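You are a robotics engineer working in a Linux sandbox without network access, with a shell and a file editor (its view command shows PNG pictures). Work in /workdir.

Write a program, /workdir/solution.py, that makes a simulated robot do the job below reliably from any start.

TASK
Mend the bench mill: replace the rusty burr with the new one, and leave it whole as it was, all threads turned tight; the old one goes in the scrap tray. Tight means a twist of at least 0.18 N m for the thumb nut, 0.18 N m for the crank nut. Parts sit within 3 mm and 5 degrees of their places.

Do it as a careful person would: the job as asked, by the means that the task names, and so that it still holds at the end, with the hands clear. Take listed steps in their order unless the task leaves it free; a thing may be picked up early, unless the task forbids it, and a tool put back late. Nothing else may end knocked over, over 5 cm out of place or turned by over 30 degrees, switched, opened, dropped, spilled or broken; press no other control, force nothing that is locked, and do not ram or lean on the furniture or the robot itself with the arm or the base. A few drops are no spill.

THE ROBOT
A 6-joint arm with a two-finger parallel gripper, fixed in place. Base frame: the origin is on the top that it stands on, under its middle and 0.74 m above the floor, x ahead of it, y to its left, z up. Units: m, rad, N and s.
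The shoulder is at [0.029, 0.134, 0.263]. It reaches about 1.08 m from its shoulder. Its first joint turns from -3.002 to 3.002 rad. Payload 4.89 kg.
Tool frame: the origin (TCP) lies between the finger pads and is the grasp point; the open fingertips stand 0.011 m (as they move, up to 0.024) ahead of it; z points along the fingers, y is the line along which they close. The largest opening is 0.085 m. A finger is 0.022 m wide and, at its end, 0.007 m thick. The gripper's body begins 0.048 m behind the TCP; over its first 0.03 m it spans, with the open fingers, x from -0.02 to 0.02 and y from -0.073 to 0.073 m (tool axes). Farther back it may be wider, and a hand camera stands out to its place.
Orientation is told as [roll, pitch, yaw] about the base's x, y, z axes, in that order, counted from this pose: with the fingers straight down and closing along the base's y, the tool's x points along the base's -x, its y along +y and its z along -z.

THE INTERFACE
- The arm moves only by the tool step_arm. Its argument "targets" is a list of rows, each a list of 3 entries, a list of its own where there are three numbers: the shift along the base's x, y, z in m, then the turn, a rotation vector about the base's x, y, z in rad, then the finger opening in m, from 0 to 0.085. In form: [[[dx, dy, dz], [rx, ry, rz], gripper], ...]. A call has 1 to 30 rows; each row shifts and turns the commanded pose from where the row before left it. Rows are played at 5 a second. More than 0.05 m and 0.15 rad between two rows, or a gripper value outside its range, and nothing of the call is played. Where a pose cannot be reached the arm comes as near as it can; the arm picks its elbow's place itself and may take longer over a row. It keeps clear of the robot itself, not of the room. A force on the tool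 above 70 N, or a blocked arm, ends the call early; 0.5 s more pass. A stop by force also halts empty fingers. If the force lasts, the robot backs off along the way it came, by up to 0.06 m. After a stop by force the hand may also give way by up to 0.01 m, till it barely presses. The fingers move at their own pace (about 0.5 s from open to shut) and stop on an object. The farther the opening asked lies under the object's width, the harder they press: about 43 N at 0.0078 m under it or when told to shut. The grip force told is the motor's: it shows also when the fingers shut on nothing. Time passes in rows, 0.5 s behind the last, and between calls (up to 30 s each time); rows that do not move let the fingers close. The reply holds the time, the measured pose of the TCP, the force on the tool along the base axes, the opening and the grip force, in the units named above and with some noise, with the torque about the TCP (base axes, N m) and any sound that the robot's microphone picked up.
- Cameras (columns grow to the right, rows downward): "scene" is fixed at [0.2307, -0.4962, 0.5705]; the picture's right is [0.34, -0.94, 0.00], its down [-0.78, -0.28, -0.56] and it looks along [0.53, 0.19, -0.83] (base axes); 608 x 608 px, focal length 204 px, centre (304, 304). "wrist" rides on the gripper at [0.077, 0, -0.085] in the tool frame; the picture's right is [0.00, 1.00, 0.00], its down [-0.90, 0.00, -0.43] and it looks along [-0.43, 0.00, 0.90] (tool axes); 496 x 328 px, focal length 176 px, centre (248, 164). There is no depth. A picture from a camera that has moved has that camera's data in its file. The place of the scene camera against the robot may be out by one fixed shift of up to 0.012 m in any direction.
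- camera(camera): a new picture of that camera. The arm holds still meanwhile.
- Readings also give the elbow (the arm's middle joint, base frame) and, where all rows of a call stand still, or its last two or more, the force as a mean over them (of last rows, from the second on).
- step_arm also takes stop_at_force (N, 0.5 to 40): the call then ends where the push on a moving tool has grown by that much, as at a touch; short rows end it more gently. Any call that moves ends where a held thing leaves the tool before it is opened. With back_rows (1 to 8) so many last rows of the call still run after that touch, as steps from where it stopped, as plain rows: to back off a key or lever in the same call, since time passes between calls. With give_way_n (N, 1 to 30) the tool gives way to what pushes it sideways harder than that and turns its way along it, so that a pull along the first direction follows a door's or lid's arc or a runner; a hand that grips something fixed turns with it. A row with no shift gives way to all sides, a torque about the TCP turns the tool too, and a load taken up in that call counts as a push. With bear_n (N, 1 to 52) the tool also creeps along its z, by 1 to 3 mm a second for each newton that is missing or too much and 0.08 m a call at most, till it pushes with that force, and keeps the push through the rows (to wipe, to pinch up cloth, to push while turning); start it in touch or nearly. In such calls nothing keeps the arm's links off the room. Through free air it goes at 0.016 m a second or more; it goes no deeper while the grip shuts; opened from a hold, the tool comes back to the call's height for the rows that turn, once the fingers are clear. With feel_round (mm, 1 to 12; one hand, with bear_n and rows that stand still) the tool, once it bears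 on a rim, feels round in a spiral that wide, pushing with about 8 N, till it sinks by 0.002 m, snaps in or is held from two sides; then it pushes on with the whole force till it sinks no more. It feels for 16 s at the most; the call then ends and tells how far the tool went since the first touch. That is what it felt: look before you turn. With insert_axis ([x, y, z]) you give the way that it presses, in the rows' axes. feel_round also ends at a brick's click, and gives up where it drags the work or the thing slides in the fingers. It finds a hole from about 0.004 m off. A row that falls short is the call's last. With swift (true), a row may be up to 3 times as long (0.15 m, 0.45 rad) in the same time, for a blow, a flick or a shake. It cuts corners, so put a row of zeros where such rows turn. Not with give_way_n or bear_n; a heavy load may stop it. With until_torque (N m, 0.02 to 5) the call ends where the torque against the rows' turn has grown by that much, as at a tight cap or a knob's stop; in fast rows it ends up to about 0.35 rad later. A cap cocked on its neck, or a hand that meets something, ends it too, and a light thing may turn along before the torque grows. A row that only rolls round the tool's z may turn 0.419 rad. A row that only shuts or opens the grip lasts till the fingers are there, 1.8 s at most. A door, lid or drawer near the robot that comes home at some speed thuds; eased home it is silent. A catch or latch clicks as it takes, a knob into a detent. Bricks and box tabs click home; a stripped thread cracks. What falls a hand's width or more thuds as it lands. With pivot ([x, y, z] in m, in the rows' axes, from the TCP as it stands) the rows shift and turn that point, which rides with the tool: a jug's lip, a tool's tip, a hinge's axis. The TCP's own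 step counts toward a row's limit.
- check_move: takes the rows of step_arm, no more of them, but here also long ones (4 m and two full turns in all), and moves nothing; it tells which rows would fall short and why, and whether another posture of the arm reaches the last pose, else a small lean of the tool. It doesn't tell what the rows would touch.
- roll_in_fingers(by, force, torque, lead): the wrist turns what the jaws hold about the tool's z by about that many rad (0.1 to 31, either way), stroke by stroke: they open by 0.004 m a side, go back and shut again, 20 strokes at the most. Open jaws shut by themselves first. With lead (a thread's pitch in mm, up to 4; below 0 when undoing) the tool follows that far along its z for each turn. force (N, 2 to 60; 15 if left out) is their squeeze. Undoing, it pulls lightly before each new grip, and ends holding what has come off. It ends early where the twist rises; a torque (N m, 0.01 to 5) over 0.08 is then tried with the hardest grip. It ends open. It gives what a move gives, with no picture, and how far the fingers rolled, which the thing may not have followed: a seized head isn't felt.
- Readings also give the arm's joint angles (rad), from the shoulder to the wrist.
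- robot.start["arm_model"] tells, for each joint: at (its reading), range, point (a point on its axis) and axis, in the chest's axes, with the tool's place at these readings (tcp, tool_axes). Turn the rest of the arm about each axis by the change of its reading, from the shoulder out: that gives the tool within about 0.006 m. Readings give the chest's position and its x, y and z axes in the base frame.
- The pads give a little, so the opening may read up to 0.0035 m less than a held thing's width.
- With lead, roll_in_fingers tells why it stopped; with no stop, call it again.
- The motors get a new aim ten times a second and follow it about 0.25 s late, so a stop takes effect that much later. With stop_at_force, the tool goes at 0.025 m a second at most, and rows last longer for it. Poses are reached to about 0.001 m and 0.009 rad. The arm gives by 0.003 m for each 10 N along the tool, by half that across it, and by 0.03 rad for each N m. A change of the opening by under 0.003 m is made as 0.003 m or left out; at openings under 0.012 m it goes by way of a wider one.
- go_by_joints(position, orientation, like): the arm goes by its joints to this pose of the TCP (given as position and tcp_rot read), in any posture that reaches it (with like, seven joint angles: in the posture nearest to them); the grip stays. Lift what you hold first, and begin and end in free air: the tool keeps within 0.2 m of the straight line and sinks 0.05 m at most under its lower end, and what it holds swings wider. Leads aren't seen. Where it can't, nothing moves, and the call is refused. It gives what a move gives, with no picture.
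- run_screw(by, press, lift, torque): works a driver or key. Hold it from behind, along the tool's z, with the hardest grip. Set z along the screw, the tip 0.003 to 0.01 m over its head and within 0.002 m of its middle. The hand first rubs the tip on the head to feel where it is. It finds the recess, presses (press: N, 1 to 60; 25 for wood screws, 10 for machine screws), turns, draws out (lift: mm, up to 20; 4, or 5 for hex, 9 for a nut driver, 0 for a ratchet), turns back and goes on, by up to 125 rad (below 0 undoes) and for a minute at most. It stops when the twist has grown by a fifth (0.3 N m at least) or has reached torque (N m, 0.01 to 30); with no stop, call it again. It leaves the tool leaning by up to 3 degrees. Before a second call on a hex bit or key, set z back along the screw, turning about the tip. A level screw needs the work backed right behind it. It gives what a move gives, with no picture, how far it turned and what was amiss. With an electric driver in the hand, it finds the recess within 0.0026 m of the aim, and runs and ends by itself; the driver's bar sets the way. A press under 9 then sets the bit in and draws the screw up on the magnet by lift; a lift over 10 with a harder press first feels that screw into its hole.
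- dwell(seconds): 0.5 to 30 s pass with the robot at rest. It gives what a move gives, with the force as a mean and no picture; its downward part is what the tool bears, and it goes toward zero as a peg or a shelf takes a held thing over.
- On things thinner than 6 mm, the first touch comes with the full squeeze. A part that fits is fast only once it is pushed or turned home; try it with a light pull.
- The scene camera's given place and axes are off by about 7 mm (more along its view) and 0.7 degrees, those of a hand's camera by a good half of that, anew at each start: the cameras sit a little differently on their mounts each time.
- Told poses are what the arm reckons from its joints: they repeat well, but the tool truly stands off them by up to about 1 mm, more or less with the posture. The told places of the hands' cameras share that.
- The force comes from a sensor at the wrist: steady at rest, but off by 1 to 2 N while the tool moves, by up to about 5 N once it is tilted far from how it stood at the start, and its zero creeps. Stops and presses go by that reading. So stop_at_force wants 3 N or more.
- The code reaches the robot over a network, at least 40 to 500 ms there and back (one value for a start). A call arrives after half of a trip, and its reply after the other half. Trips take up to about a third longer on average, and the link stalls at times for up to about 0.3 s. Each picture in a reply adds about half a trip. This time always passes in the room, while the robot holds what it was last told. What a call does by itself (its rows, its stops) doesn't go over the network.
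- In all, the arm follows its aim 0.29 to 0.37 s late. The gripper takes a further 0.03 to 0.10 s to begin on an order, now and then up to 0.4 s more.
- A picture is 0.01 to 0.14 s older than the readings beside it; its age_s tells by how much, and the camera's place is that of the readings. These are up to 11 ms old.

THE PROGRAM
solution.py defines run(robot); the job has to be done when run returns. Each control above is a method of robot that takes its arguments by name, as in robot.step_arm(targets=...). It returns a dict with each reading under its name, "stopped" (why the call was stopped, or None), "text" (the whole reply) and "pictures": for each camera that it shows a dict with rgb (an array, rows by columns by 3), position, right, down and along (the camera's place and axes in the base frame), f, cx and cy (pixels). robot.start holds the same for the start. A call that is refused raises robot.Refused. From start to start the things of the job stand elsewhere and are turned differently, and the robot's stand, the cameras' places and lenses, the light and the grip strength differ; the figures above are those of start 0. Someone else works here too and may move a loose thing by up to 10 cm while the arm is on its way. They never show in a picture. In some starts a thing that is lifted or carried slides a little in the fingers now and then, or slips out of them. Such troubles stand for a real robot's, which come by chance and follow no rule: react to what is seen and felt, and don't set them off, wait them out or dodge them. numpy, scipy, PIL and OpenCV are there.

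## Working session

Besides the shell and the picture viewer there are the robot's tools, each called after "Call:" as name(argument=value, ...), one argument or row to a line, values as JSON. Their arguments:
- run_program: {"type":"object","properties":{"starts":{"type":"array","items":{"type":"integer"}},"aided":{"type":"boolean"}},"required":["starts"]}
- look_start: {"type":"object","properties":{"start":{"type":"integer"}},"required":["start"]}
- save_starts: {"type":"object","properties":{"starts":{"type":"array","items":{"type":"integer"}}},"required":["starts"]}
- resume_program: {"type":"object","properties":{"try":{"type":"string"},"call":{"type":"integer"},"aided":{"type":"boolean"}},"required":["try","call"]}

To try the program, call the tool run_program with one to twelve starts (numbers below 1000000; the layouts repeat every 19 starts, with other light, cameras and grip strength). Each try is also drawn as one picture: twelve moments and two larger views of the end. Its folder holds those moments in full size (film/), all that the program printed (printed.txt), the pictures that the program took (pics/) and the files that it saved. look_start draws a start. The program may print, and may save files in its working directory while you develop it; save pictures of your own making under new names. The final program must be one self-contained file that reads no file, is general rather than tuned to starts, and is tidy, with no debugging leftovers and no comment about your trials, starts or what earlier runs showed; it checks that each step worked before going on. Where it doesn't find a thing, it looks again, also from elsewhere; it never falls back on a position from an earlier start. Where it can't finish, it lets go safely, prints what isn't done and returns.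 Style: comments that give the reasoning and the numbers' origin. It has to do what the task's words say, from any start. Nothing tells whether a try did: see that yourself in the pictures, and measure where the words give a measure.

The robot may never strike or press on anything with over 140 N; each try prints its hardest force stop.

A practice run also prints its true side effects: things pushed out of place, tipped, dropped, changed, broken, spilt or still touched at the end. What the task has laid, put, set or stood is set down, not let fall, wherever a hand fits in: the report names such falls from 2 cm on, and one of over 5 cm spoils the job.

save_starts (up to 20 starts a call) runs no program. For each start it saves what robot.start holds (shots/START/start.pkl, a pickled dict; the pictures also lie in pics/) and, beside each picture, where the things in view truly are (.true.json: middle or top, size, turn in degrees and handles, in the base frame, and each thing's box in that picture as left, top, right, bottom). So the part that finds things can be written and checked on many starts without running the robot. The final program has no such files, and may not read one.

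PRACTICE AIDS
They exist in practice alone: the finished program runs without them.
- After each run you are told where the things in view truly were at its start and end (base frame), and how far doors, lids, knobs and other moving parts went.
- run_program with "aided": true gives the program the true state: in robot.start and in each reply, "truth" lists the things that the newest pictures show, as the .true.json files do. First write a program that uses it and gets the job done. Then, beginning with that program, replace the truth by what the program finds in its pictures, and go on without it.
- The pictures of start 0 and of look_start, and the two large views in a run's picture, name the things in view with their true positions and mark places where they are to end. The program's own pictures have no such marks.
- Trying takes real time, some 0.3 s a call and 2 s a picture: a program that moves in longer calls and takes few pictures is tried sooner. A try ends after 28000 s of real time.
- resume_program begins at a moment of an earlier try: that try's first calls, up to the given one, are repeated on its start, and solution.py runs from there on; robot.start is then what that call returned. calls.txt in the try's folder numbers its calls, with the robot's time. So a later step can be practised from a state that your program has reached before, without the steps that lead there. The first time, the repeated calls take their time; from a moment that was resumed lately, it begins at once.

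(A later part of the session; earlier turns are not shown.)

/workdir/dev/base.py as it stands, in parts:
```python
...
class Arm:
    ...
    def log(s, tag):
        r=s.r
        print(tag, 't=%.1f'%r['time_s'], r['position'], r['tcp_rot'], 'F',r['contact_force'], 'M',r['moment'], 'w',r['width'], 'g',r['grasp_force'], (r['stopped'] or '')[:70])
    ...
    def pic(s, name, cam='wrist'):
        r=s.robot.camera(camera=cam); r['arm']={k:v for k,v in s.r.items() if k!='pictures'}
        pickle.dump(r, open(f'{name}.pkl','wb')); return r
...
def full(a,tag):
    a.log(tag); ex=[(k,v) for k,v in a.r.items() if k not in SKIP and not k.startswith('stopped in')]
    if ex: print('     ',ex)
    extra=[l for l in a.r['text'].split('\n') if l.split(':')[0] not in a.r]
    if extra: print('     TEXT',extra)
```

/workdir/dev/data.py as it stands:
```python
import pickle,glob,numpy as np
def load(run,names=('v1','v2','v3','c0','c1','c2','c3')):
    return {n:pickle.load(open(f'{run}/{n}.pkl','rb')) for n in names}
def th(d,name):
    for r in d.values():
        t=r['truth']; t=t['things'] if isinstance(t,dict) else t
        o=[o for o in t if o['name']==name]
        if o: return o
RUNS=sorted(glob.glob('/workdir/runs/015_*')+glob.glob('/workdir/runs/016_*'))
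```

View /tmp/m1.png

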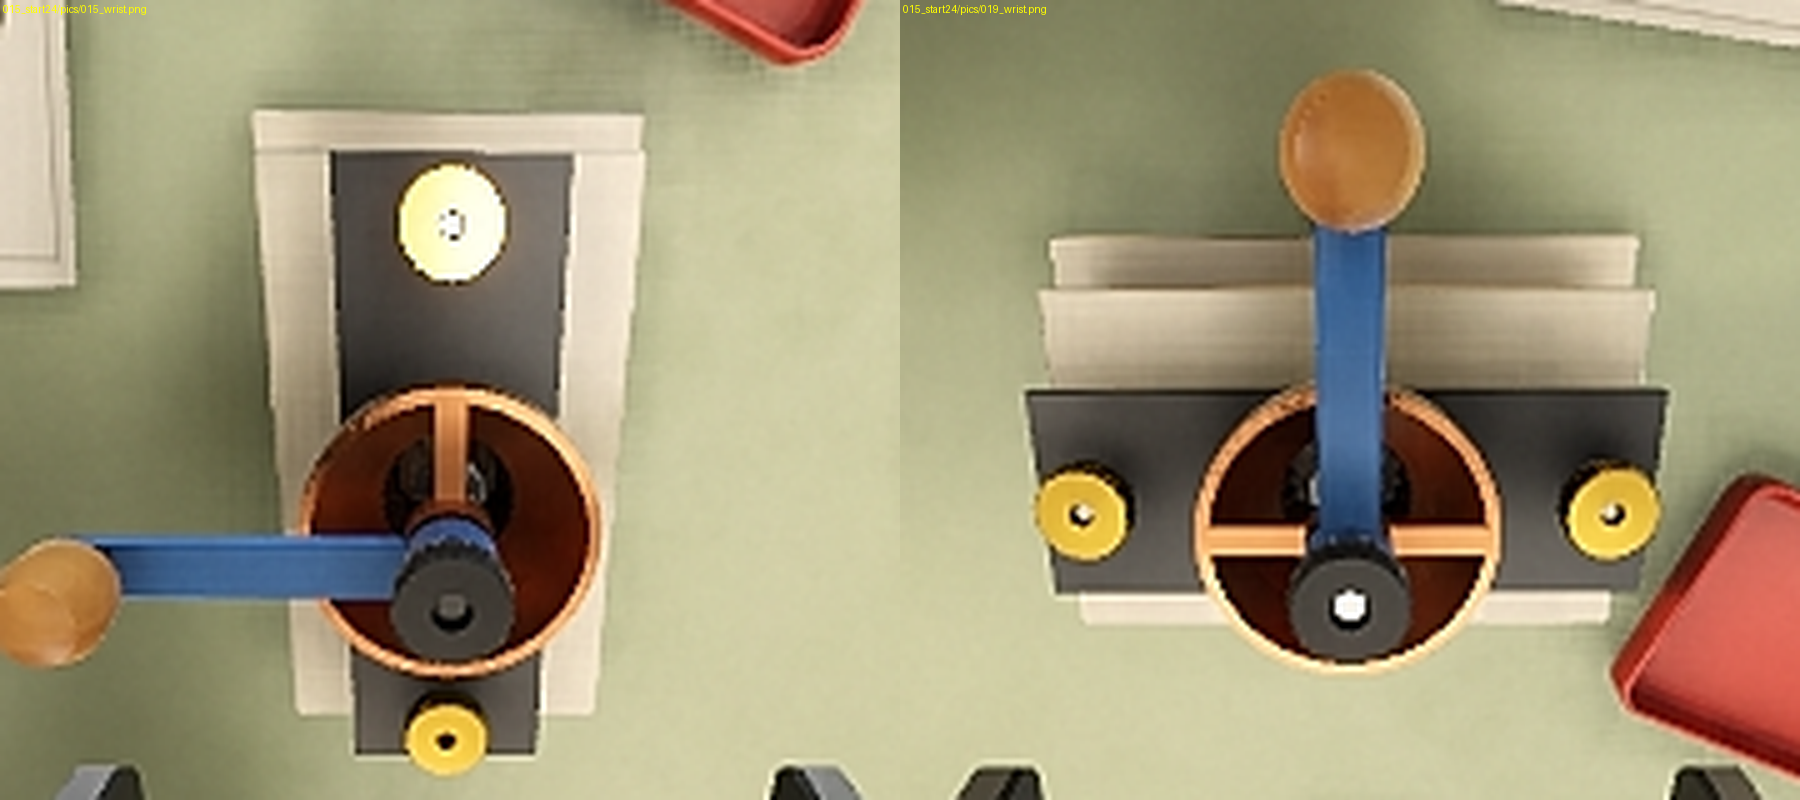

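View /tmp/m.png

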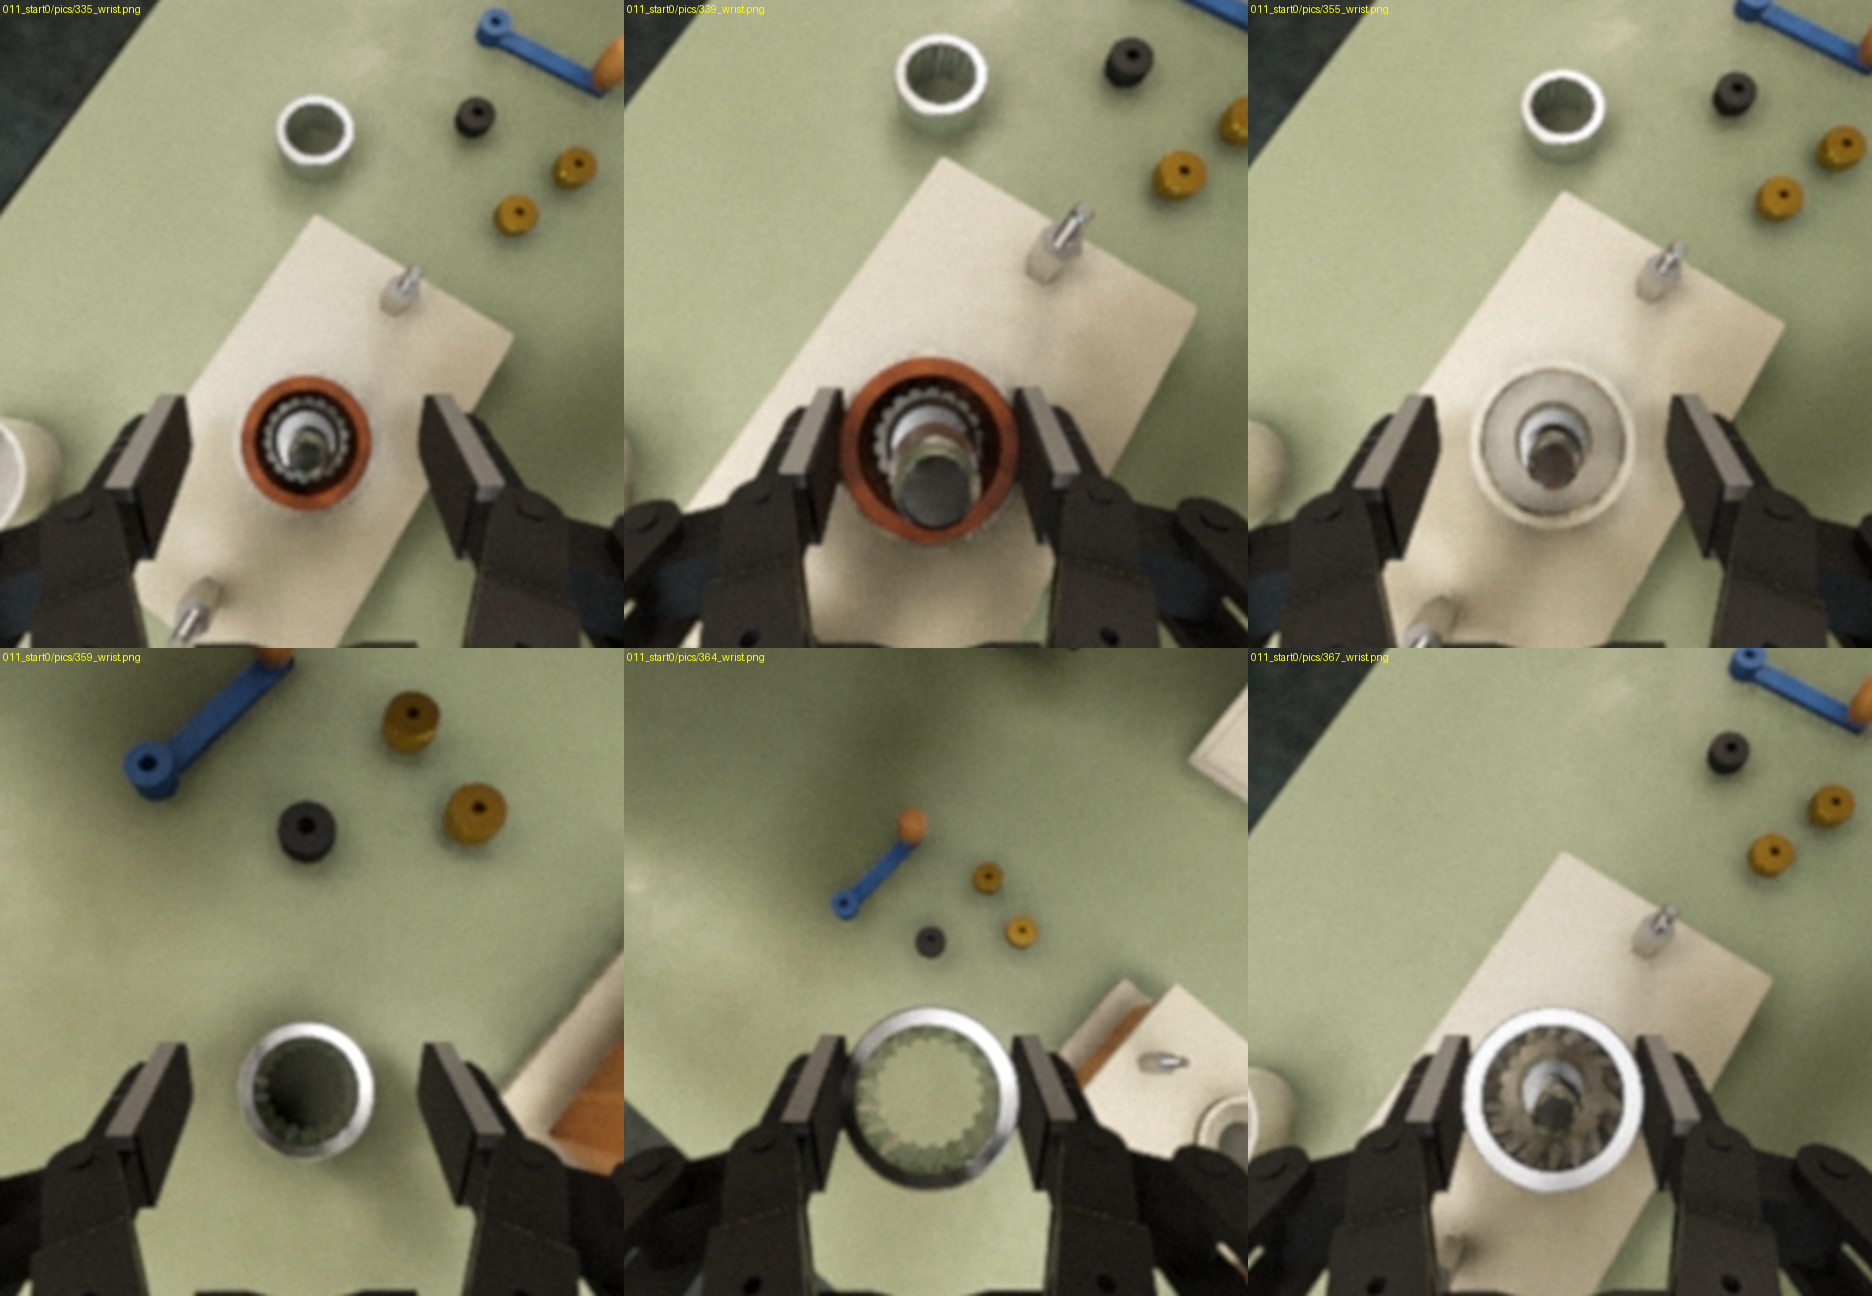

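```bash
mkdir -p /workdir/sol; cd /workdir; cat > sol/10_head.py <<'E'
"""Mend the bench mill: take it apart, swap the burr, and build it up again.

Lengths are in m, angles in rad, forces in N. A pose on the table is (x, y, yaw).
The mill's own axes are u along its length and v along the crank.
"""
import cv2
import numpy as np
from scipy import ndimage
from scipy.spatial.transform import Rotation

UP = np.array([0.0, 0.0, 1.0])
STILL = np.zeros(3)


class Trouble(Exception):
    """A step did not work out."""


def heading(angle):
    return np.array([np.cos(angle), np.sin(angle)])


def wrap(angle, period=2 * np.pi):
    return (angle + period / 2) % period - period / 2


def placed(points, pose):
    """Points of a thing's own frame, with the thing at this pose."""
    points = np.array(points, float)
    c, s = heading(pose[2])
    points[..., :2] = points[..., :2] @ [[c, s], [-s, c]] + pose[:2]
    return points


def ramp(value, low, high):
    return np.clip((value - low) / (high - low), 0, 1).astype(np.float32)


def circle(radius, z, u=0.0, v=0.0, count=16):
    angle = np.arange(count) * 2 * np.pi / count
    return np.column_stack([u + radius * np.cos(angle), v + radius * np.sin(angle), np.full(count, z)])


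def lattice(xs, ys, zs):
    return np.stack(np.meshgrid(xs, ys, zs, indexing="ij"), -1).reshape(-1, 3).astype(float)

E
cat > sol/20_vision.py <<'E'

# ---------------------------------------------------------------- pictures

class View:
    """A picture, its camera, and maps of what its colours mean."""

    def __init__(self, picture, mount=None, covers=()):
        self.origin = np.array(picture["position"], float)
        axes = np.array([picture["right"], picture["down"], picture["along"]], float).T
        self.axes = Rotation.from_matrix(axes).as_matrix()
        self.focal = picture["f"]
        self.middle = np.array([picture["cx"], picture["cy"]]) - 0.5
        # The error of the camera's seat (shift, turn), shared by all views of one camera.
        self.mount = np.zeros(6) if mount is None else mount
        self.image = cv2.GaussianBlur(np.asarray(picture["rgb"], np.float32), (0, 0), 0.7)
        self.hidden = np.zeros(self.image.shape[:2], np.uint8)
        for body in covers:
            paint(self.hidden, self.project(body), 4)
        self.maps = colour_maps(self.image, self.hidden == 0)

    def camera(self, mount=None):
        mount = self.mount if mount is None else mount
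        return self.origin + self.axes @ mount[:3], self.axes @ Rotation.from_rotvec(mount[3:]).as_matrix()

    def project(self, points, mount=None):
        origin, axes = self.camera(mount)
        local = (points - origin) @ axes
        return self.middle + self.focal * local[..., :2] / np.maximum(local[..., 2:], 1e-3)

    def sample(self, layer, pixels, outside=0.0):
        pixels = np.clip(pixels, -9, 9999).astype(np.float32)
        return cv2.remap(layer, pixels[..., 0], pixels[..., 1], cv2.INTER_LINEAR, borderValue=outside)

    def plan(self, name, xs, ys, z):
        """A colour map as seen from straight above, true for things at height z."""
        points = lattice(xs, ys, [z]).reshape(len(xs), len(ys), 3)
        return self.sample(self.maps[name], self.project(points))


def paint(mask, pixels, margin):
    hull = cv2.convexHull(np.clip(pixels, -3000, 3000).round().astype(np.int32))
    cv2.fillConvexPoly(mask, hull, 1)
    cv2.polylines(mask, [hull], True, 1, 2 * margin)


def colour_maps(image, clear):
    """Colours are taken as log ratios against the green table top, the largest thing in view.

    That cancels exposure and colour cast. The limits lie midway between the materials.
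    """
    logs = np.log(image + 4)
    red, green, blue = np.moveaxis(logs, -1, 0)
    likely = clear & (green > red - 0.07) & (green > blue + 0.08) & (green > np.log(80))
    if likely.sum() > 200:
        logs = logs - np.median(logs[likely], axis=0)
    red, green, blue = np.moveaxis(logs, -1, 0)
    light, warm, yellow = logs.mean(-1), red - green, green - blue
    greenness = 0.35 * yellow - 0.65 * warm
    # The top has soft shadows but no sharp edges, so edges fence it off from pale things.
    slope = np.hypot(*np.gradient(cv2.GaussianBlur(light, (0, 0), 0.8)))
    top = clear & (greenness > -0.052) & (yellow > -0.13) & (yellow < 0.22) & (light > -1.3)
    labels, count = ndimage.label(ndimage.binary_opening(top & (slope < 0.045)))
    sizes = np.bincount(labels.ravel(), minlength=2)[1:]
    table = ndimage.binary_dilation(labels == 1 + sizes.argmax(), mask=top).astype(np.float32)
    # Bare steel is grey against the table right beside it, which is greener in the shade.
    nearby = cv2.GaussianBlur(greenness * table, (0, 0), 10) / (cv2.GaussianBlur(table, (0, 0), 10) + 1e-3)
    grey = ramp(nearby - greenness, 0.015, 0.055)
    plain = (1 - table) * ramp(-abs(warm - 0.06), -0.2, -0.14) * ramp(-abs(yellow + 0.1), -0.25, -0.15)
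    maps = {
        "table": table,
        "thing": 1 - table,
        "grey": grey,
        "green": 1 - grey,
        "pale": plain * ramp(light, -0.6, -0.25),
        "dark": plain * ramp(-light, 0.05, 0.35),
        "blue": ramp(-yellow, 0.15, 0.28) * ramp(-warm, -0.04, 0.04),
        "copper": ramp(warm, 0.08, 0.18) * ramp(yellow, -0.03, 0.1),
        "red": ramp(warm, 0.3, 0.45) * ramp(-yellow, -0.22, -0.1),
        "brass": ramp(yellow, 0.15, 0.3) * ramp(-warm, -0.6, -0.45),
    }
    return {name: layer * clear for name, layer in maps.items()}


# ---------------------------------------------------------------- finding and measuring

def search(view, marks, centre, reach, yaws, step, count=3):
    """The poses near a place where the picture best shows a thing's coloured marks.

    Each group of marks scores the share that has its colour; all groups have to fit.
    """
    pad = int(max(np.hypot(*points[:, :2].T).max() for _, points in marks) / step) + 2
    size = 2 * int(reach / step) + 1
    ticks = (np.arange(size + 2 * pad) - size // 2 - pad) * step
    layers = [view.plan(name, centre[0] + ticks, centre[1] + ticks, points[0, 2]) for name, points in marks]
    best, best_yaw = np.zeros((size, size), np.float32), np.zeros((size, size))
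    for yaw in yaws:
        score = np.ones_like(best)
        for layer, (_, points) in zip(layers, marks):
            cells = np.round(placed(points, (0, 0, yaw))[:, :2] / step).astype(int) + pad
            score *= sum(layer[i:i + size, j:j + size] for i, j in cells) / len(cells)
        best_yaw[score > best] = yaw
        best = np.maximum(best, score)
    found, apart = [], int(0.02 / step)
    smooth = cv2.GaussianBlur(best, (0, 0), 1)
    for _ in range(count):
        i, j = np.unravel_index(smooth.argmax(), smooth.shape)
        pose = np.array([centre[0] + ticks[i + pad], centre[1] + ticks[j + pad], best_yaw[i, j]])
        found.append((best[i, j] ** (1 / len(marks)), pose))
        smooth[max(i - apart, 0):i + apart + 1, max(j - apart, 0):j + apart + 1] = -1
    return found


class Solid:
    """An upright prism. Its `edge` to measure is its "outline", its "top" rim, or None."""

    def __init__(self, rim, normals, bottom, edge):
        self.rim, self.normals, self.edge = rim, normals, edge
        self.foot = rim * [1, 1, 0] + bottom * UP


def disc(radius, bottom, top, edge=None, u=0.0, v=0.0):
    count = max(24, int(radius * 2000))
    return Solid(circle(radius, top, u, v, count), circle(1, 0, count=count), bottom, edge)


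def block(half_u, half_v, bottom, top, edge=None, v=0.0):
    rim, normals = [], []
    for normal in ([1, 0, 0], [-1, 0, 0], [0, 1, 0], [0, -1, 0]):
        along = np.abs(normal)[[1, 0, 2]] * [half_u, half_v, 0]
        for share in np.linspace(-0.98, 0.98, int(along.sum() / 0.002)):
            rim.append(np.multiply(normal, [half_u, half_v, 0]) + share * along + [0, v, top])
            normals.append(normal)
    return Solid(np.array(rim), np.array(normals, float), bottom, edge)


def visible_edges(view, solids, pose):
    """Edge points of a model (solids listed from the top down) that this view shows."""
    covered = view.hidden.copy()
    eye = view.camera()[0]
    for index, solid in enumerate(solids):
        rim, foot = placed(solid.rim, pose), placed(solid.foot, pose)
        if solid.edge:
            normals = placed(solid.normals, (0, 0, pose[2]))
            facing = (np.sum((eye - rim) * normals, 1) > 0) & (solid.edge == "outline")
            points = np.where(facing[:, None], foot, rim)
            pixels = view.project(points)
            shown = view.sample(covered.astype(np.float32), pixels, 1.0) == 0
            shown &= np.all((pixels > 5) & (pixels < 2 * view.middle - 5), axis=1)
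            along = view.project(points + 1e-4 * np.cross(UP, normals)) - pixels
            across = along[:, ::-1] * [1, -1] / np.linalg.norm(along, axis=1, keepdims=True)
            across *= np.sign(np.sum(across * (view.project(points + 1e-4 * normals) - pixels), 1))[:, None]
            if shown.any():
                yield index, np.where(facing[:, None], solid.foot, solid.rim)[shown], pixels[shown], across[shown]
        if solid.edge != "hole":
            paint(covered, view.project(np.vstack([rim, foot])), 2)


def nearest_edges(view, pixels, across, reach):
    """Where, within `reach` px across the model's edge, the colour changes most, and how much."""
    steps = np.arange(-reach - 1, reach + 1.01, 0.5)
    profile = view.sample(view.image, pixels[:, None] + steps[:, None] * across[:, None])
    change = np.linalg.norm(profile[:, 2:] - profile[:, :-2], axis=2)
    steps = steps[2:-2]
    before, here, after = change[:, :-2], change[:, 1:-1], change[:, 2:]
    peaks = here * (here >= before) * (here >= after)
    pick = np.arange(len(pixels)), np.argmax(np.sqrt(peaks) * np.exp(-0.5 * (steps / reach) ** 2), axis=1)
    bend = np.minimum(before[pick] - 2 * here[pick] + after[pick], -1e-6)
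    offset = steps[pick[1]] + np.clip(0.25 * (before[pick] - after[pick]) / bend, -0.25, 0.25)
    return pixels + offset[:, None] * across, ramp(peaks[pick], 4, 20)


def fit(views, solids, pose, reaches=(5, 3, 2, 1.5), calibrate=False):
    """Lay a model's edges on the pictures' edges. Gives the pose and the share that agrees.

    Blur moves an edge toward its dark or light side, so each solid may swell by a part of a pixel.
    With `calibrate`, views from all round also give the error of the camera's seat.
    """
    mount = views[0].mount
    state = np.concatenate([pose, mount, np.zeros(len(solids))])
    # How far each unknown may be off beforehand; the seat's figures are the camera's data sheet's.
    seat = [0.004] * 3 + [0.007] * 3 if calibrate else [1e-7] * 6
    spread = np.array([0.05, 0.05, 0.3] + seat + [0.3] * len(solids))
    prior = state.copy()
    for reach in reaches:
        matches = [(view, index, points, across, *nearest_edges(view, pixels, across, reach))
                   for view in views for index, points, pixels, across in visible_edges(view, solids, state[:3])]
        if sum(len(match[2]) for match in matches) < 12:
            return np.array(pose), 0.0
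        strength = np.concatenate([match[5] for match in matches])

        def misses(x):
            return np.concatenate([np.sum((view.project(placed(points, x), x[3:9]) - seen) * across, 1) + x[9 + index]
                                   for view, index, points, across, seen, _ in matches])

        miss = misses(state)
        slopes = np.column_stack([(misses(state + nudge) - miss) * 1e3 for nudge in np.diag(spread * 1e-3)])
        change = np.zeros(len(state))
        for scale in np.geomspace(reach, reach / 4, 5):
            weight = strength / (1 + ((miss + slopes @ change) / scale) ** 2) ** 2
            change = -np.linalg.solve(slopes.T * weight @ slopes + np.eye(len(state)),
                                      slopes.T * weight @ miss + (state - prior) / spread)
        state += change * spread
        if calibrate:
            mount[:] = state[3:9]
    return state[:3], float(np.mean((abs(misses(state)) < 0.8) & (strength > 0.1)))

E
cat > sol/25_models.py <<'E'

# ---------------------------------------------------------------- the things

STUD = 0.072            # the studs stand this far along u from the spindle

BODY = [block(0.094, 0.056, 0.068, 0.076, "outline"), block(0.104, 0.066, 0.0, 0.012, "outline")]


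def hopper_solids(drop=0.0, edge=True):
    return [disc(0.0345, 0.148 - drop, 0.148 - drop, "hole" if edge else None),
            disc(0.038, 0.13 - drop, 0.148 - drop, "top" if edge else None),
            block(0.088, 0.03, 0.098 - drop, 0.104 - drop, "outline" if edge else None)]


def whole_mill():
    hopper = hopper_solids()
    return ([disc(0.013, 0.165, 0.191, v=0.085), disc(0.013, 0.154, 0.182), block(0.008, 0.045, 0.156, 0.166, v=0.045),
             block(0.034, 0.004, 0.14, 0.148)] + hopper[:2]
            + [disc(0.0128, 0.104, 0.12, "top", u=u) for u in (-STUD, STUD)] + hopper[2:] + BODY)


MILL_MARKS = [("blue", lattice([0], np.arange(0.025, 0.07, 0.005), [0.164])),
              ("copper", circle(0.004, 0.188, v=0.085, count=4)),
              ("copper", circle(0.03, 0.146)),
              ("dark", lattice([-0.08, -0.05, 0.05, 0.08], [-0.02, 0.02], [0.104])),
              ("pale", lattice(np.linspace(-0.08, 0.08, 5), [-0.046, 0.046], [0.076]))]
BURR_MARKS = [("grey", circle(0.0222, 0.022, count=24)), ("green", circle(0.011, 0.022, count=8)),
              ("green", circle(0.033, 0.022)), ("table", circle(0.045, 0.01))]
E
cat > dev/lib.py <<'E'
import sys; sys.path.insert(0,'/workdir/dev')
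from data import *
import glob
for f in sorted(glob.glob('/workdir/sol/[0-8]*.py')): exec(compile(open(f).read(),f,'exec'))
np.set_printoptions(precision=2,suppress=True,linewidth=220)
def overlay(view,solids,pose,scale=4,box=None):
    im=cv2.resize(np.clip(view.image,0,255).astype(np.uint8),None,fx=scale,fy=scale,interpolation=cv2.INTER_CUBIC)[...,::-1].copy()
    allp=[]
    for i,pts,px,ac in visible_edges(view,solids,pose):
        seen,st=nearest_edges(view,px,ac,1.5); allp.append(px)
        for a,b,s in zip(px,seen,st):
            cv2.circle(im,tuple(np.round((a+.5)*scale-.5).astype(int)),1,(0,0,255),-1)
            if s>.1: cv2.circle(im,tuple(np.round((b+.5)*scale-.5).astype(int)),0,(255,255,0),-1)
    if box:
        c=(np.vstack(allp).min(0)+np.vstack(allp).max(0))/2*scale; im=cv2.getRectSubPix(im,box,tuple(map(float,c)))
    return im
def covers_from(pic,w=0.085):
    # tool frame from the nominal mount
    A=np.array([pic['right'],pic['down'],pic['along']]).T; M=np.array([[0,1,0],[-.902,0,-.431],[-.431,0,.902]]).T
    R=A@M.T; p=np.array(pic['position'])-R@[0.077,0,-0.085]
    tip=np.interp(w,[0.026,0.05,0.076,0.085],[0.0237,0.0208,0.0142,0.0107])
    out=[]
    for s in(-1,1):
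        out.append(np.vstack([lattice([-.012,.012],[s*w/2,s*(w/2+.009)],[tip]),lattice([-.02,.02],[s*(w/2-.004),s*(w/2+.032)],[tip-.05]),lattice([-.02,.02],[s*.01,s*.07],[-.08])])@R.T+p)
    out.append(lattice([-.02,.025],[-.04,.04],[-.048,-.08])@R.T+p)
    return out
E
cat > /tmp/a.py <<'E'
exec(open('/workdir/dev/lib.py').read())
import time
out=[]
for run in RUNS:
    d=load(run); m=th(d,'bench mill')[0]; T=np.array([*m['centre'][:2],np.radians(m['yaw'])]); mount=np.zeros(6)
    t0=time.time()
    V={n:View(d[n]['pictures']['wrist'],mount,covers_from(d[n]['pictures']['wrist'])) for n in d}; t1=time.time()
    f=search(V['v1'],MILL_MARKS,(0.42,-0.28),0.55,np.radians(np.arange(0,360,6)),0.005); t2=time.time()
    b=search(V['v1'],BURR_MARKS,(0.42,-0.28),0.55,[0],0.002); t3=time.time()
    B=np.array(th(d,'burr')[0]['centre'][:2])
    p=f[0][1]; p[2]=wrap(p[2]); 
    p1,q1=fit([V['v1']],whole_mill(),p)
    p2,q2=fit([V[n] for n in ('v1','v3','c0','c1','c2','c3')],whole_mill(),p1,(6,5,4,3,2,1.5,1.5),True); t4=time.time()
    S=np.array([1e3,1e3,57.3])
    print(run[-2:],np.array([x[0] for x in f]),(p-T)*S,(p1-T)*S,'%.2f'%q1,(p2-T)*S,'%.2f'%q2,mount*1e3,'| burr',np.array([x[0] for x in b]),(b[0][1][:2]-B)*1e3)
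    if run[-2:] in('24','27'): out.append(np.hstack([overlay(V[n],whole_mill(),p2,5,(700,650)) for n in('c0','c1')]))
print(t1-t0,t2-t1,t3-t2,t4-t3)
cv2.imwrite('/tmp/m.png',np.vstack(out))
E
python3 /tmp/a.py
```

```text
Traceback (most recent call last):
  File "/tmp/a.py", line 12, in <module>
    p1,q1=fit([V['v1']],whole_mill(),p)
          ~~~^^^^^^^^^^^^^^^^^^^^^^^^^^
  File "/workdir/sol/20_vision.py", line 186, in fit
    for view in views for index, points, pixels, across in visible_edges(view, solids, state[:3])]
                                                           ~~~~~~~~~~~~~^^^^^^^^^^^^^^^^^^^^^^^^^
  File "/workdir/sol/20_vision.py", line 148, in visible_edges
    shown &= np.all((pixels > 5) & (pixels < 2 * view.middle - 5), axis=1)
ValueError: non-broadcastable output operand with shape (69,1) doesn't match the broadcast shape (69,69)
```

View /tmp/m.png

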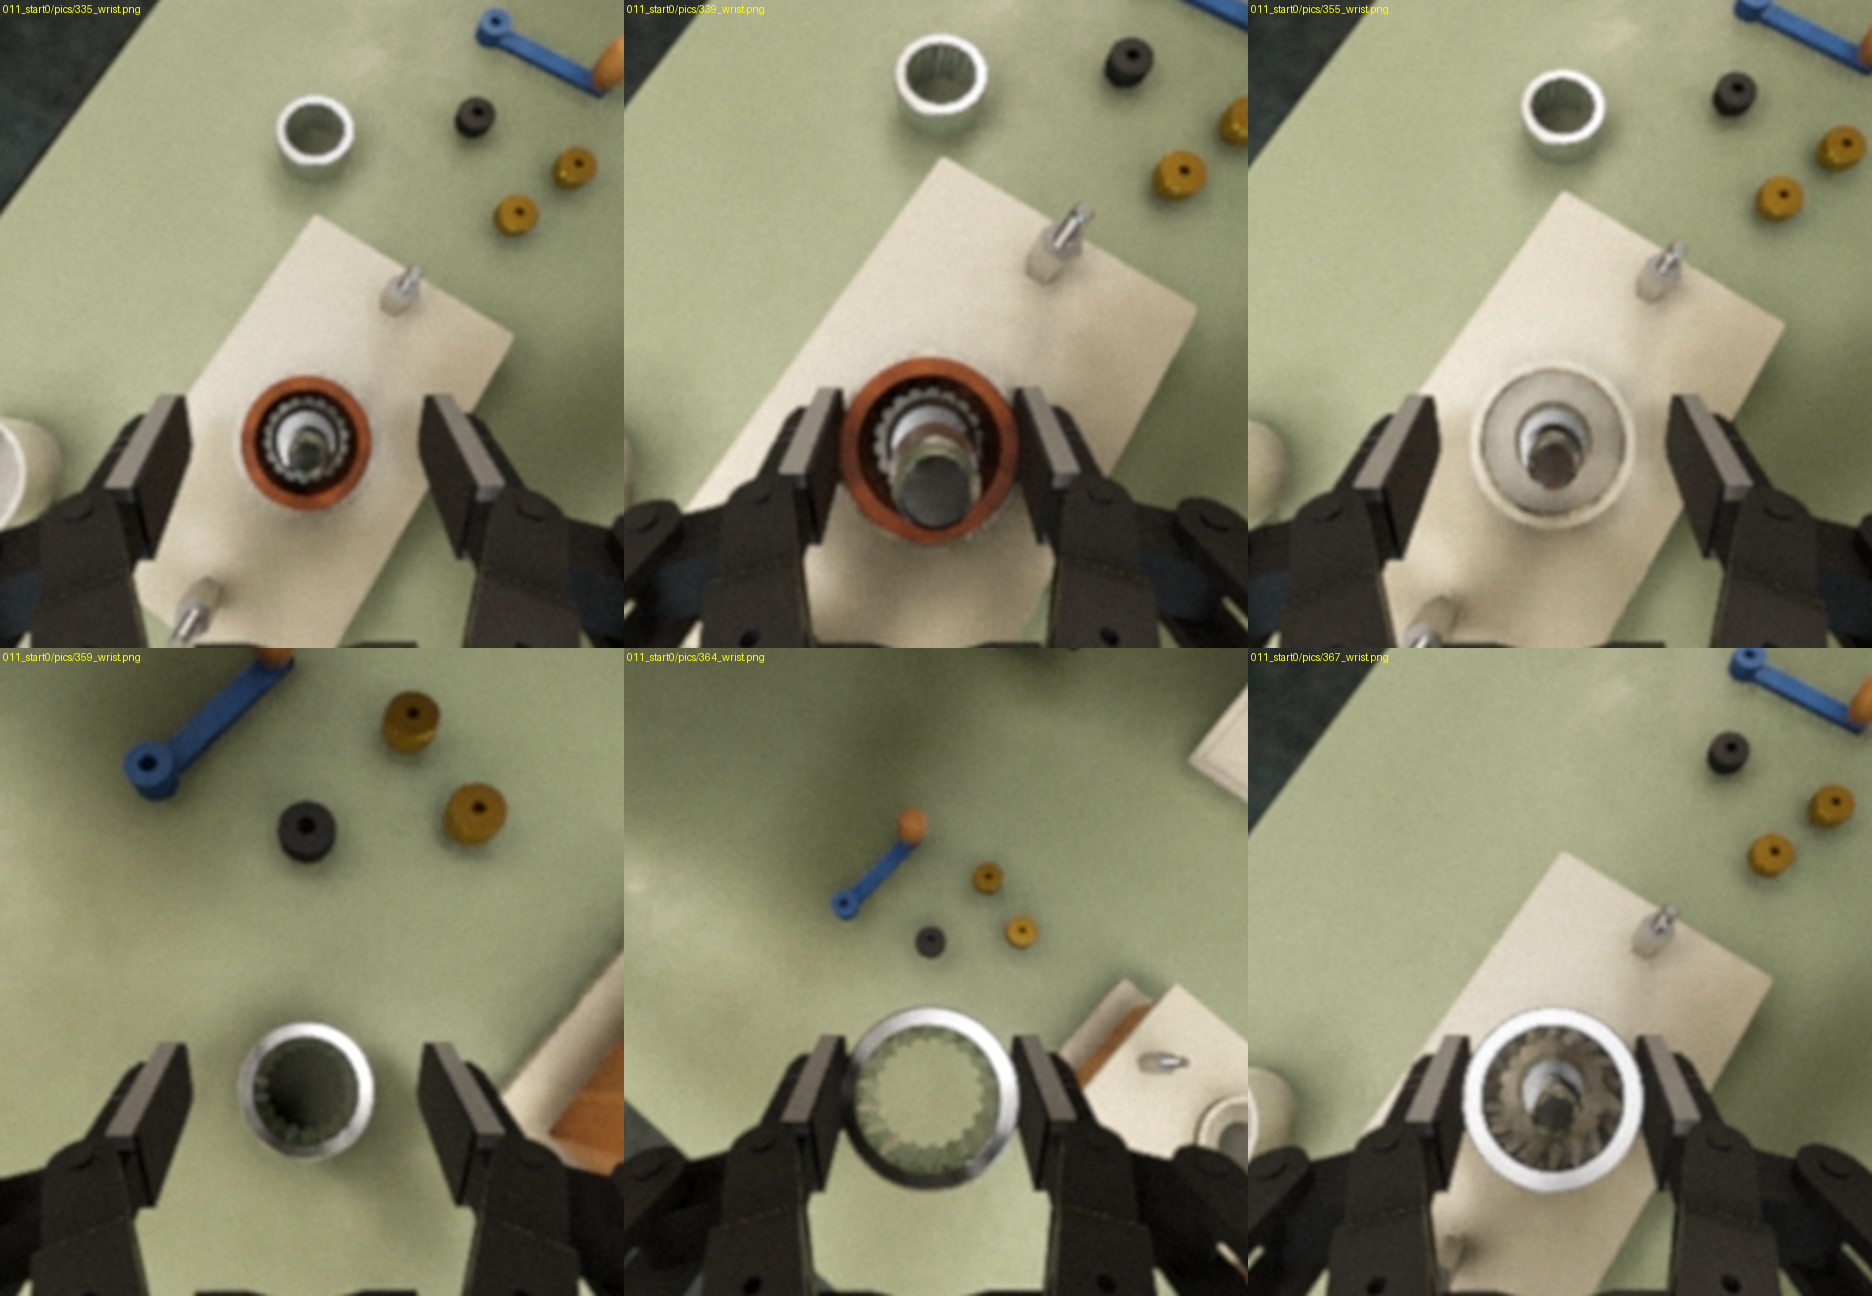

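```bash
cd /workdir; sed -i 's/shown = view.sample(covered.astype(np.float32), pixels, 1.0) == 0/shown = view.sample(covered.astype(np.float32), pixels[None], 1.0)[0] == 0/' sol/20_vision.py; python3 /tmp/a.py
```

```text
19 [0.79 0.5  0.46] [0. 2. 5.] [0.19 0.41 0.65] 0.63 [ 0.33 -0.81  0.35] 0.69 [ 1.57  2.61 -3.69  2.33 -3.08  0.75] | burr [0.8  0.63 0.61] [2. 0.]
20 [0.87 0.42 0.41] [ 4.  6. -2.] [1.77 7.1  0.44] 0.84 [0.31 1.88 0.46] 0.71 [-0.44  2.19  7.3  -2.92 -1.49 -0.03] | burr [1.   0.63 0.63] [-1.  6.]
21 [0.81 0.42 0.39] [-4.  2.  3.] [-4.4  -0.89 -0.29] 0.70 [ 1.24 -0.12 -0.55] 0.67 [ 1.64  2.58 -5.55  4.14  7.62  1.45] | burr [1.   0.63 0.63] [-3. -1.]
22 [0.76 0.55 0.49] [ 2.  7. -0.] [2.07 3.65 0.27] 0.77 [-0.41 -0.33  0.14] 0.68 [-2.75  0.09  5.08 -6.78  2.51  2.58] | burr [1.   0.63 0.63] [2. 5.]
23 [0.85 0.38 0.37] [ 2.  2. -5.] [ 4.8   1.49 -0.11] 0.82 [ 0.49  0.69 -0.1 ] 0.70 [-2.72 -0.29  0.85 -2.12 -3.02  1.03] | burr [0.97 0.66 0.63] [ 5. -0.]
24 [0.84 0.36 0.35] [ 4. -2.  0.] [ 3.6  -0.02 -0.28] 0.76 [ 0.92  0.26 -0.31] 0.70 [-1.68  1.71 -1.63  3.64 -2.43  0.58] | burr [0.98 0.64 0.63] [ 5. -0.]
25 [0.87 0.28 0.31] [-8. -4.  0.] [-6.72 -4.52  0.6 ] 0.76 [-0.92 -1.09  0.37] 0.71 [ 3.57 -2.35 -1.59  2.32  4.7   4.08] | burr [0.93 0.63 0.63] [-7. -7.]
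26 [0.81 0.47 0.39] [4. 5. 1.] [2.44 1.24 1.47] 0.54 [ 1.44 -0.06  0.32] 0.69 [-4.84  3.69 -7.42  2.18  3.81 -1.89] | burr [0.98 0.64 0.63] [8. 2.]
27 [0.8  0.42 0.35] [-1. -2.  3.] [-2.18 -0.8   0.35] 0.76 [-1.37  0.62  0.24] 0.70 [ 1.4   1.86  2.32  6.64 -1.34  1.  ] | burr [0.99 0.64 0.62] [-4. -1.]
28 [0.88 0.42 0.49] [-2.  3. -3.] [-1.29  0.59 -0.04] 0.78 [-0.19 -0.64 -0.11] 0.68 [-1.05 -0.57  6.84 -1.84  1.92  1.77] | burr [1.   0.63 0.63] [1. 4.]
0.13019585609436035 0.04696917533874512 0.046750783920288086 0.28173089027404785
```

View /tmp/m.png

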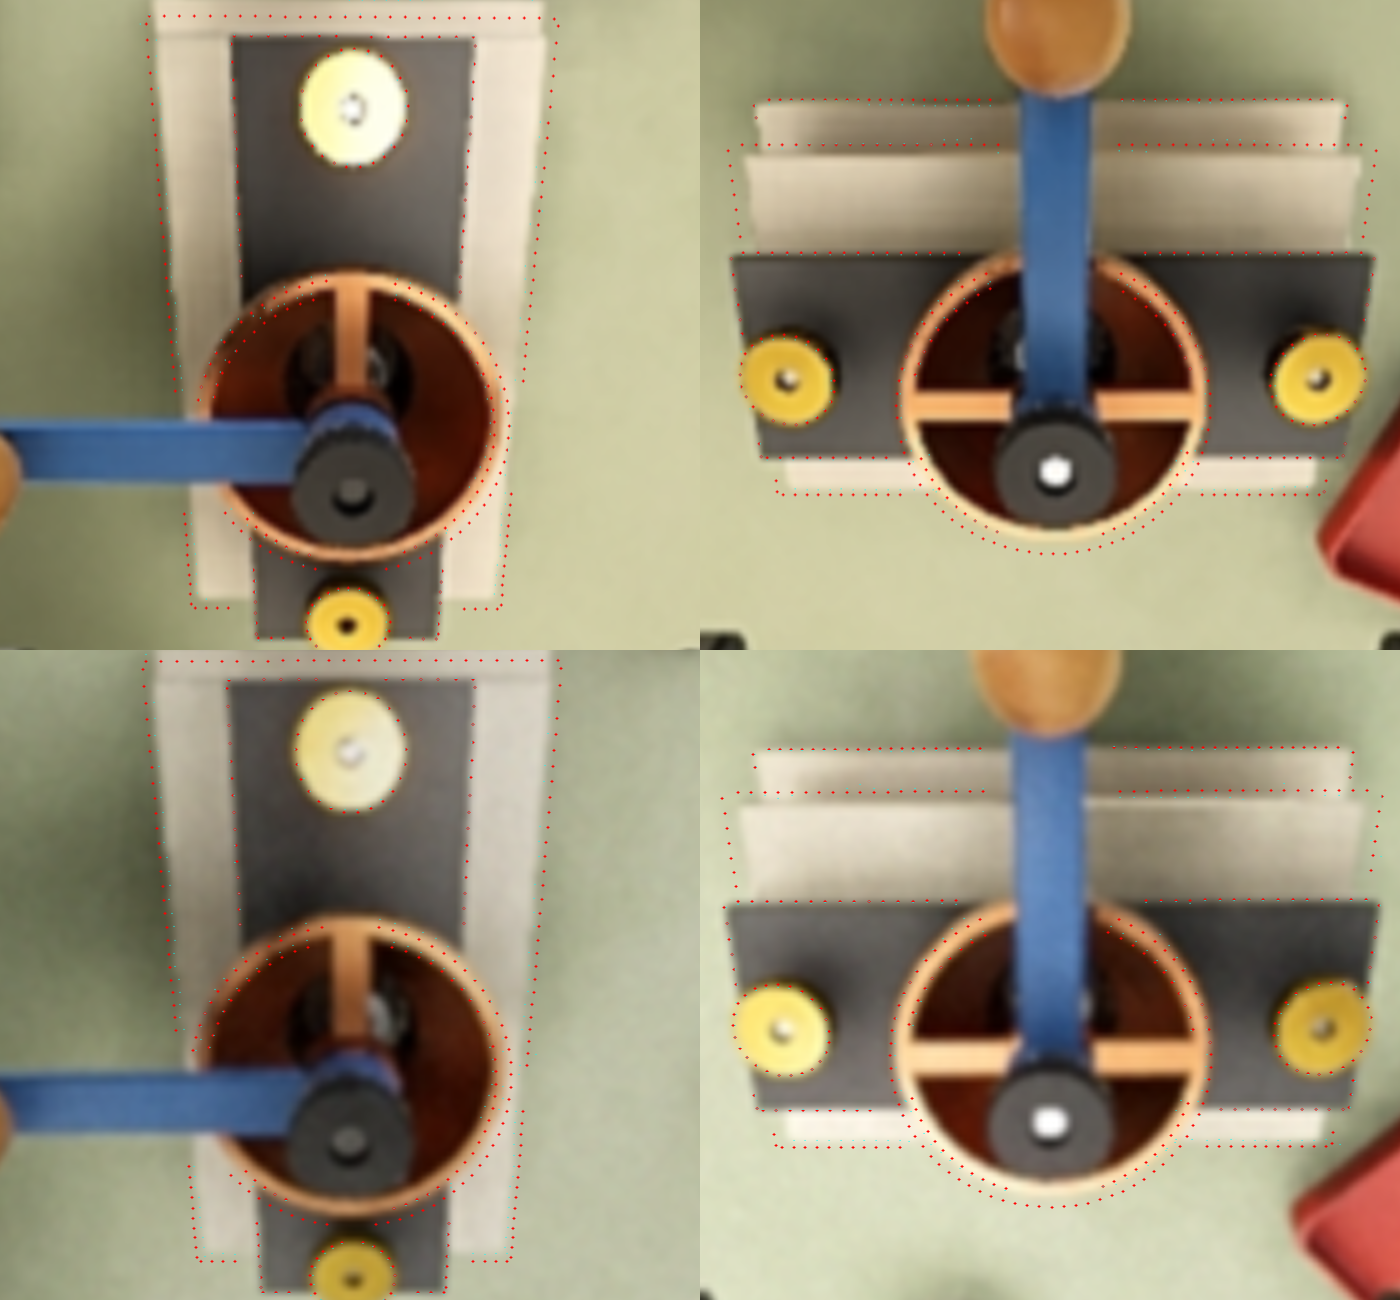

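```bash
cd /workdir; cat > /tmp/b.py <<'E'
exec(open('/workdir/dev/lib.py').read())
from scipy.optimize import least_squares
D=dict(ri=0.0345,ro=0.038,rz=0.140,nr=0.0128,pu=0.088,pv=0.03,pz=0.104,pb=0.098,du=0.088,dv=0.052,dz=0.076,db=0.068,bz=0.010,bu=0.104,bv=0.066,nz=0.12)
def model(D):
    def blk(hu,hv,b,t,hu0,hv0):
        s=block(hu0,hv0,b,t,'outline'); s.rim[:,:2]*=[hu/hu0,hv/hv0]; s.foot[:,:2]=s.rim[:,:2]; return s
    def dsc(r,b,t,e,r0,u=0):
        s=disc(r0,b,t,e); s.rim[:,:2]*=r/r0; s.rim[:,0]+=u; s.foot[:,:2]=s.rim[:,:2]; return s
    return [disc(0.013, 0.165, 0.191, v=0.085), disc(0.013, 0.15, 0.182), block(0.008, 0.045, 0.156, 0.166, v=0.045), block(0.034, 0.004, 0.134, 0.142),
      dsc(D['ri'],D['rz'],D['rz'],'hole',.0345),dsc(D['ro'],0.13,D['rz'],'top',.038)]+[dsc(D['nr'],0.104,D['nz'],'top',.013,u) for u in(-STUD,STUD)]+[blk(D['pu'],D['pv'],D['pb'],D['pz'],.088,.03),blk(D['du'],D['dv'],D['db'],D['dz'],.088,.052),blk(D['bu'],D['bv'],0,D['bz'],.104,.066)]
S=[]
for run in RUNS:
    d=load(run); m=th(d,'bench mill')[0]; T=np.array([*m['centre'][:2],np.radians(m['yaw'])]); mount=np.zeros(6)
    V=[View(d[n]['pictures']['wrist'],mount,covers_from(d[n]['pictures']['wrist'])) for n in ('v1','v3','c0','c1','c2','c3')]
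    S.append([V,T.copy(),T])
keys=[k for k in D if k not in('nz',)]
for it in range(5):
    M=model(D); rows=[];rhs=[];W=[]; Hs=np.zeros((len(keys),len(keys))); gs=np.zeros(len(keys))
    Mk=[model({**D,k:D[k]+1e-5}) for k in keys]
    for s in S:
        V=s[0]; s[1],q=fit(V,M,s[1],(6,4,3,2,1.5) if it==0 else (2,1.5),True)
        J=[];r=[];w=[];ids=[]
        for v in V:
            for i,pts,px,ac in visible_edges(v,M,s[1]):
                seen,st=nearest_edges(v,px,ac,2.5 if it<2 else 1.5)
                allp=np.vstack([M[i].rim,M[i].foot]); idx=[np.abs(allp-p).sum(1).argmin() for p in pts]
                f=lambda P,pose,mo: np.sum((v.project(placed(P,pose),mo)-seen)*ac,1)
                r0=f(pts,s[1],v.mount)
                cols=[(f(np.vstack([m[i].rim,m[i].foot])[idx],s[1],v.mount)-r0)/1e-5*1e-3 for m in Mk]
                cols+=[(f(pts,s[1]+e*1e-5,v.mount)-r0)/1e-5*1e-3 for e in np.eye(3)]+[(f(pts,s[1],v.mount+e*1e-5)-r0)/1e-5*1e-3 for e in np.eye(6)]
                J.append(np.array(cols).T); r.append(r0); w.append(st/(1+(r0/0.6)**2)**2); ids+= [i]*len(r0)
        J=np.vstack(J);r=np.concatenate(r);w=np.concatenate(w);ids=np.array(ids)
        H=J.T*w@J+1e-3*np.eye(J.shape[1]); g=J.T*w@r; n=len(keys)
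        Hs+=H[:n,:n]-H[:n,n:]@np.linalg.solve(H[n:,n:],H[n:,:n]); gs+=g[:n]-H[:n,n:]@np.linalg.solve(H[n:,n:],g[n:])
        if it==4: print((s[1]-s[2])*[1e3,1e3,57.3],'%.2f'%q,V[0].mount*1e3,'mad',np.array([np.median(abs(r[ids==i])) if (ids==i).any() else 0 for i in range(4,11)]))
    P=np.diag([100 if k in('pz','dz') else 1 for k in keys]); dl=-np.linalg.solve(Hs+P,gs)
    for k,x in zip(keys,dl): D[k]+=x*1e-3
    print({k:round(float(v)*1e3,2) for k,v in D.items()})
E
python3 /tmp/b.py
```

```text
{'ri': 34.48, 'ro': 38.15, 'rz': 140.03, 'nr': 12.58, 'pu': 87.98, 'pv': 29.83, 'pz': 103.96, 'pb': 98.05, 'du': 88.71, 'dv': 52.94, 'dz': 76.09, 'db': 70.79, 'bz': 9.73, 'bu': 103.81, 'bv': 65.66, 'nz': 120.0}
{'ri': 34.47, 'ro': 38.24, 'rz': 140.1, 'nr': 12.5, 'pu': 87.99, 'pv': 29.8, 'pz': 103.93, 'pb': 98.24, 'du': 89.11, 'dv': 53.31, 'dz': 76.13, 'db': 72.55, 'bz': 9.73, 'bu': 103.73, 'bv': 65.49, 'nz': 120.0}
{'ri': 34.47, 'ro': 38.29, 'rz': 140.21, 'nr': 12.48, 'pu': 88.0, 'pv': 29.8, 'pz': 103.92, 'pb': 98.4, 'du': 89.32, 'dv': 53.46, 'dz': 76.15, 'db': 73.51, 'bz': 9.83, 'bu': 103.67, 'bv': 65.4, 'nz': 120.0}
{'ri': 34.47, 'ro': 38.32, 'rz': 140.26, 'nr': 12.47, 'pu': 88.0, 'pv': 29.81, 'pz': 103.92, 'pb': 98.51, 'du': 89.43, 'dv': 53.52, 'dz': 76.14, 'db': 74.03, 'bz': 9.94, 'bu': 103.65, 'bv': 65.36, 'nz': 120.0}
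[ 0.25 -0.8   0.24] 0.88 [ 1.84  1.93 -3.26  0.52 -4.2   1.5 ] mad [0.13 0.41 0.13 0.17 0.14 0.24 0.22]
[0.29 1.88 0.48] 0.92 [-0.41  1.37  8.12 -4.74 -1.68 -0.15] mad [0.17 0.34 0.11 0.12 0.14 0.2  0.28]
[ 1.12 -0.15 -0.6 ] 0.87 [ 1.68  1.63 -5.15  1.45  7.14  2.09] mad [0.19 0.54 0.14 0.14 0.13 0.19 0.26]
[-0.53 -0.36 -0.03] 0.86 [-2.75 -0.49  5.87 -8.25  2.19  5.37] mad [0.21 0.49 0.2  0.12 0.15 0.26 0.15]
[ 0.49  0.67 -0.05] 0.91 [-3.03 -1.05  1.31 -4.06 -1.81  1.3 ] mad [0.17 0.28 0.14 0.16 0.1  0.27 0.22]
[ 0.86  0.31 -0.17] 0.91 [-1.87  0.92 -1.1   1.54 -1.49 -0.72] mad [0.15 0.29 0.12 0.14 0.11 0.26 0.31]
[-1.04 -1.06  0.14] 0.90 [ 4.1  -2.55 -0.75  2.52  2.26  7.42] mad [0.16 0.39 0.17 0.11 0.18 0.27 0.19]
[ 1.41 -0.04  0.39] 0.88 [-4.75  3.25 -7.12  0.9   4.16 -4.29] mad [0.21 0.47 0.16 0.19 0.13 0.24 0.2 ]
[-1.35  0.69  0.44] 0.90 [ 1.16  1.45  3.2   6.24  0.07 -1.75] mad [0.23 0.35 0.15 0.18 0.12 0.34 0.17]
[-0.29 -0.56 -0.04] 0.89 [-1.02 -1.42  7.44 -4.32  1.82  1.06] mad [0.15 0.4  0.19 0.13 0.11 0.23 0.12]
{'ri': 34.47, 'ro': 38.34, 'rz': 140.29, 'nr': 12.47, 'pu': 88.0, 'pv': 29.81, 'pz': 103.92, 'pb': 98.57, 'du': 89.48, 'dv': 53.55, 'dz': 76.13, 'db': 74.27, 'bz': 10.02, 'bu': 103.62, 'bv': 65.34, 'nz': 120.0}
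```

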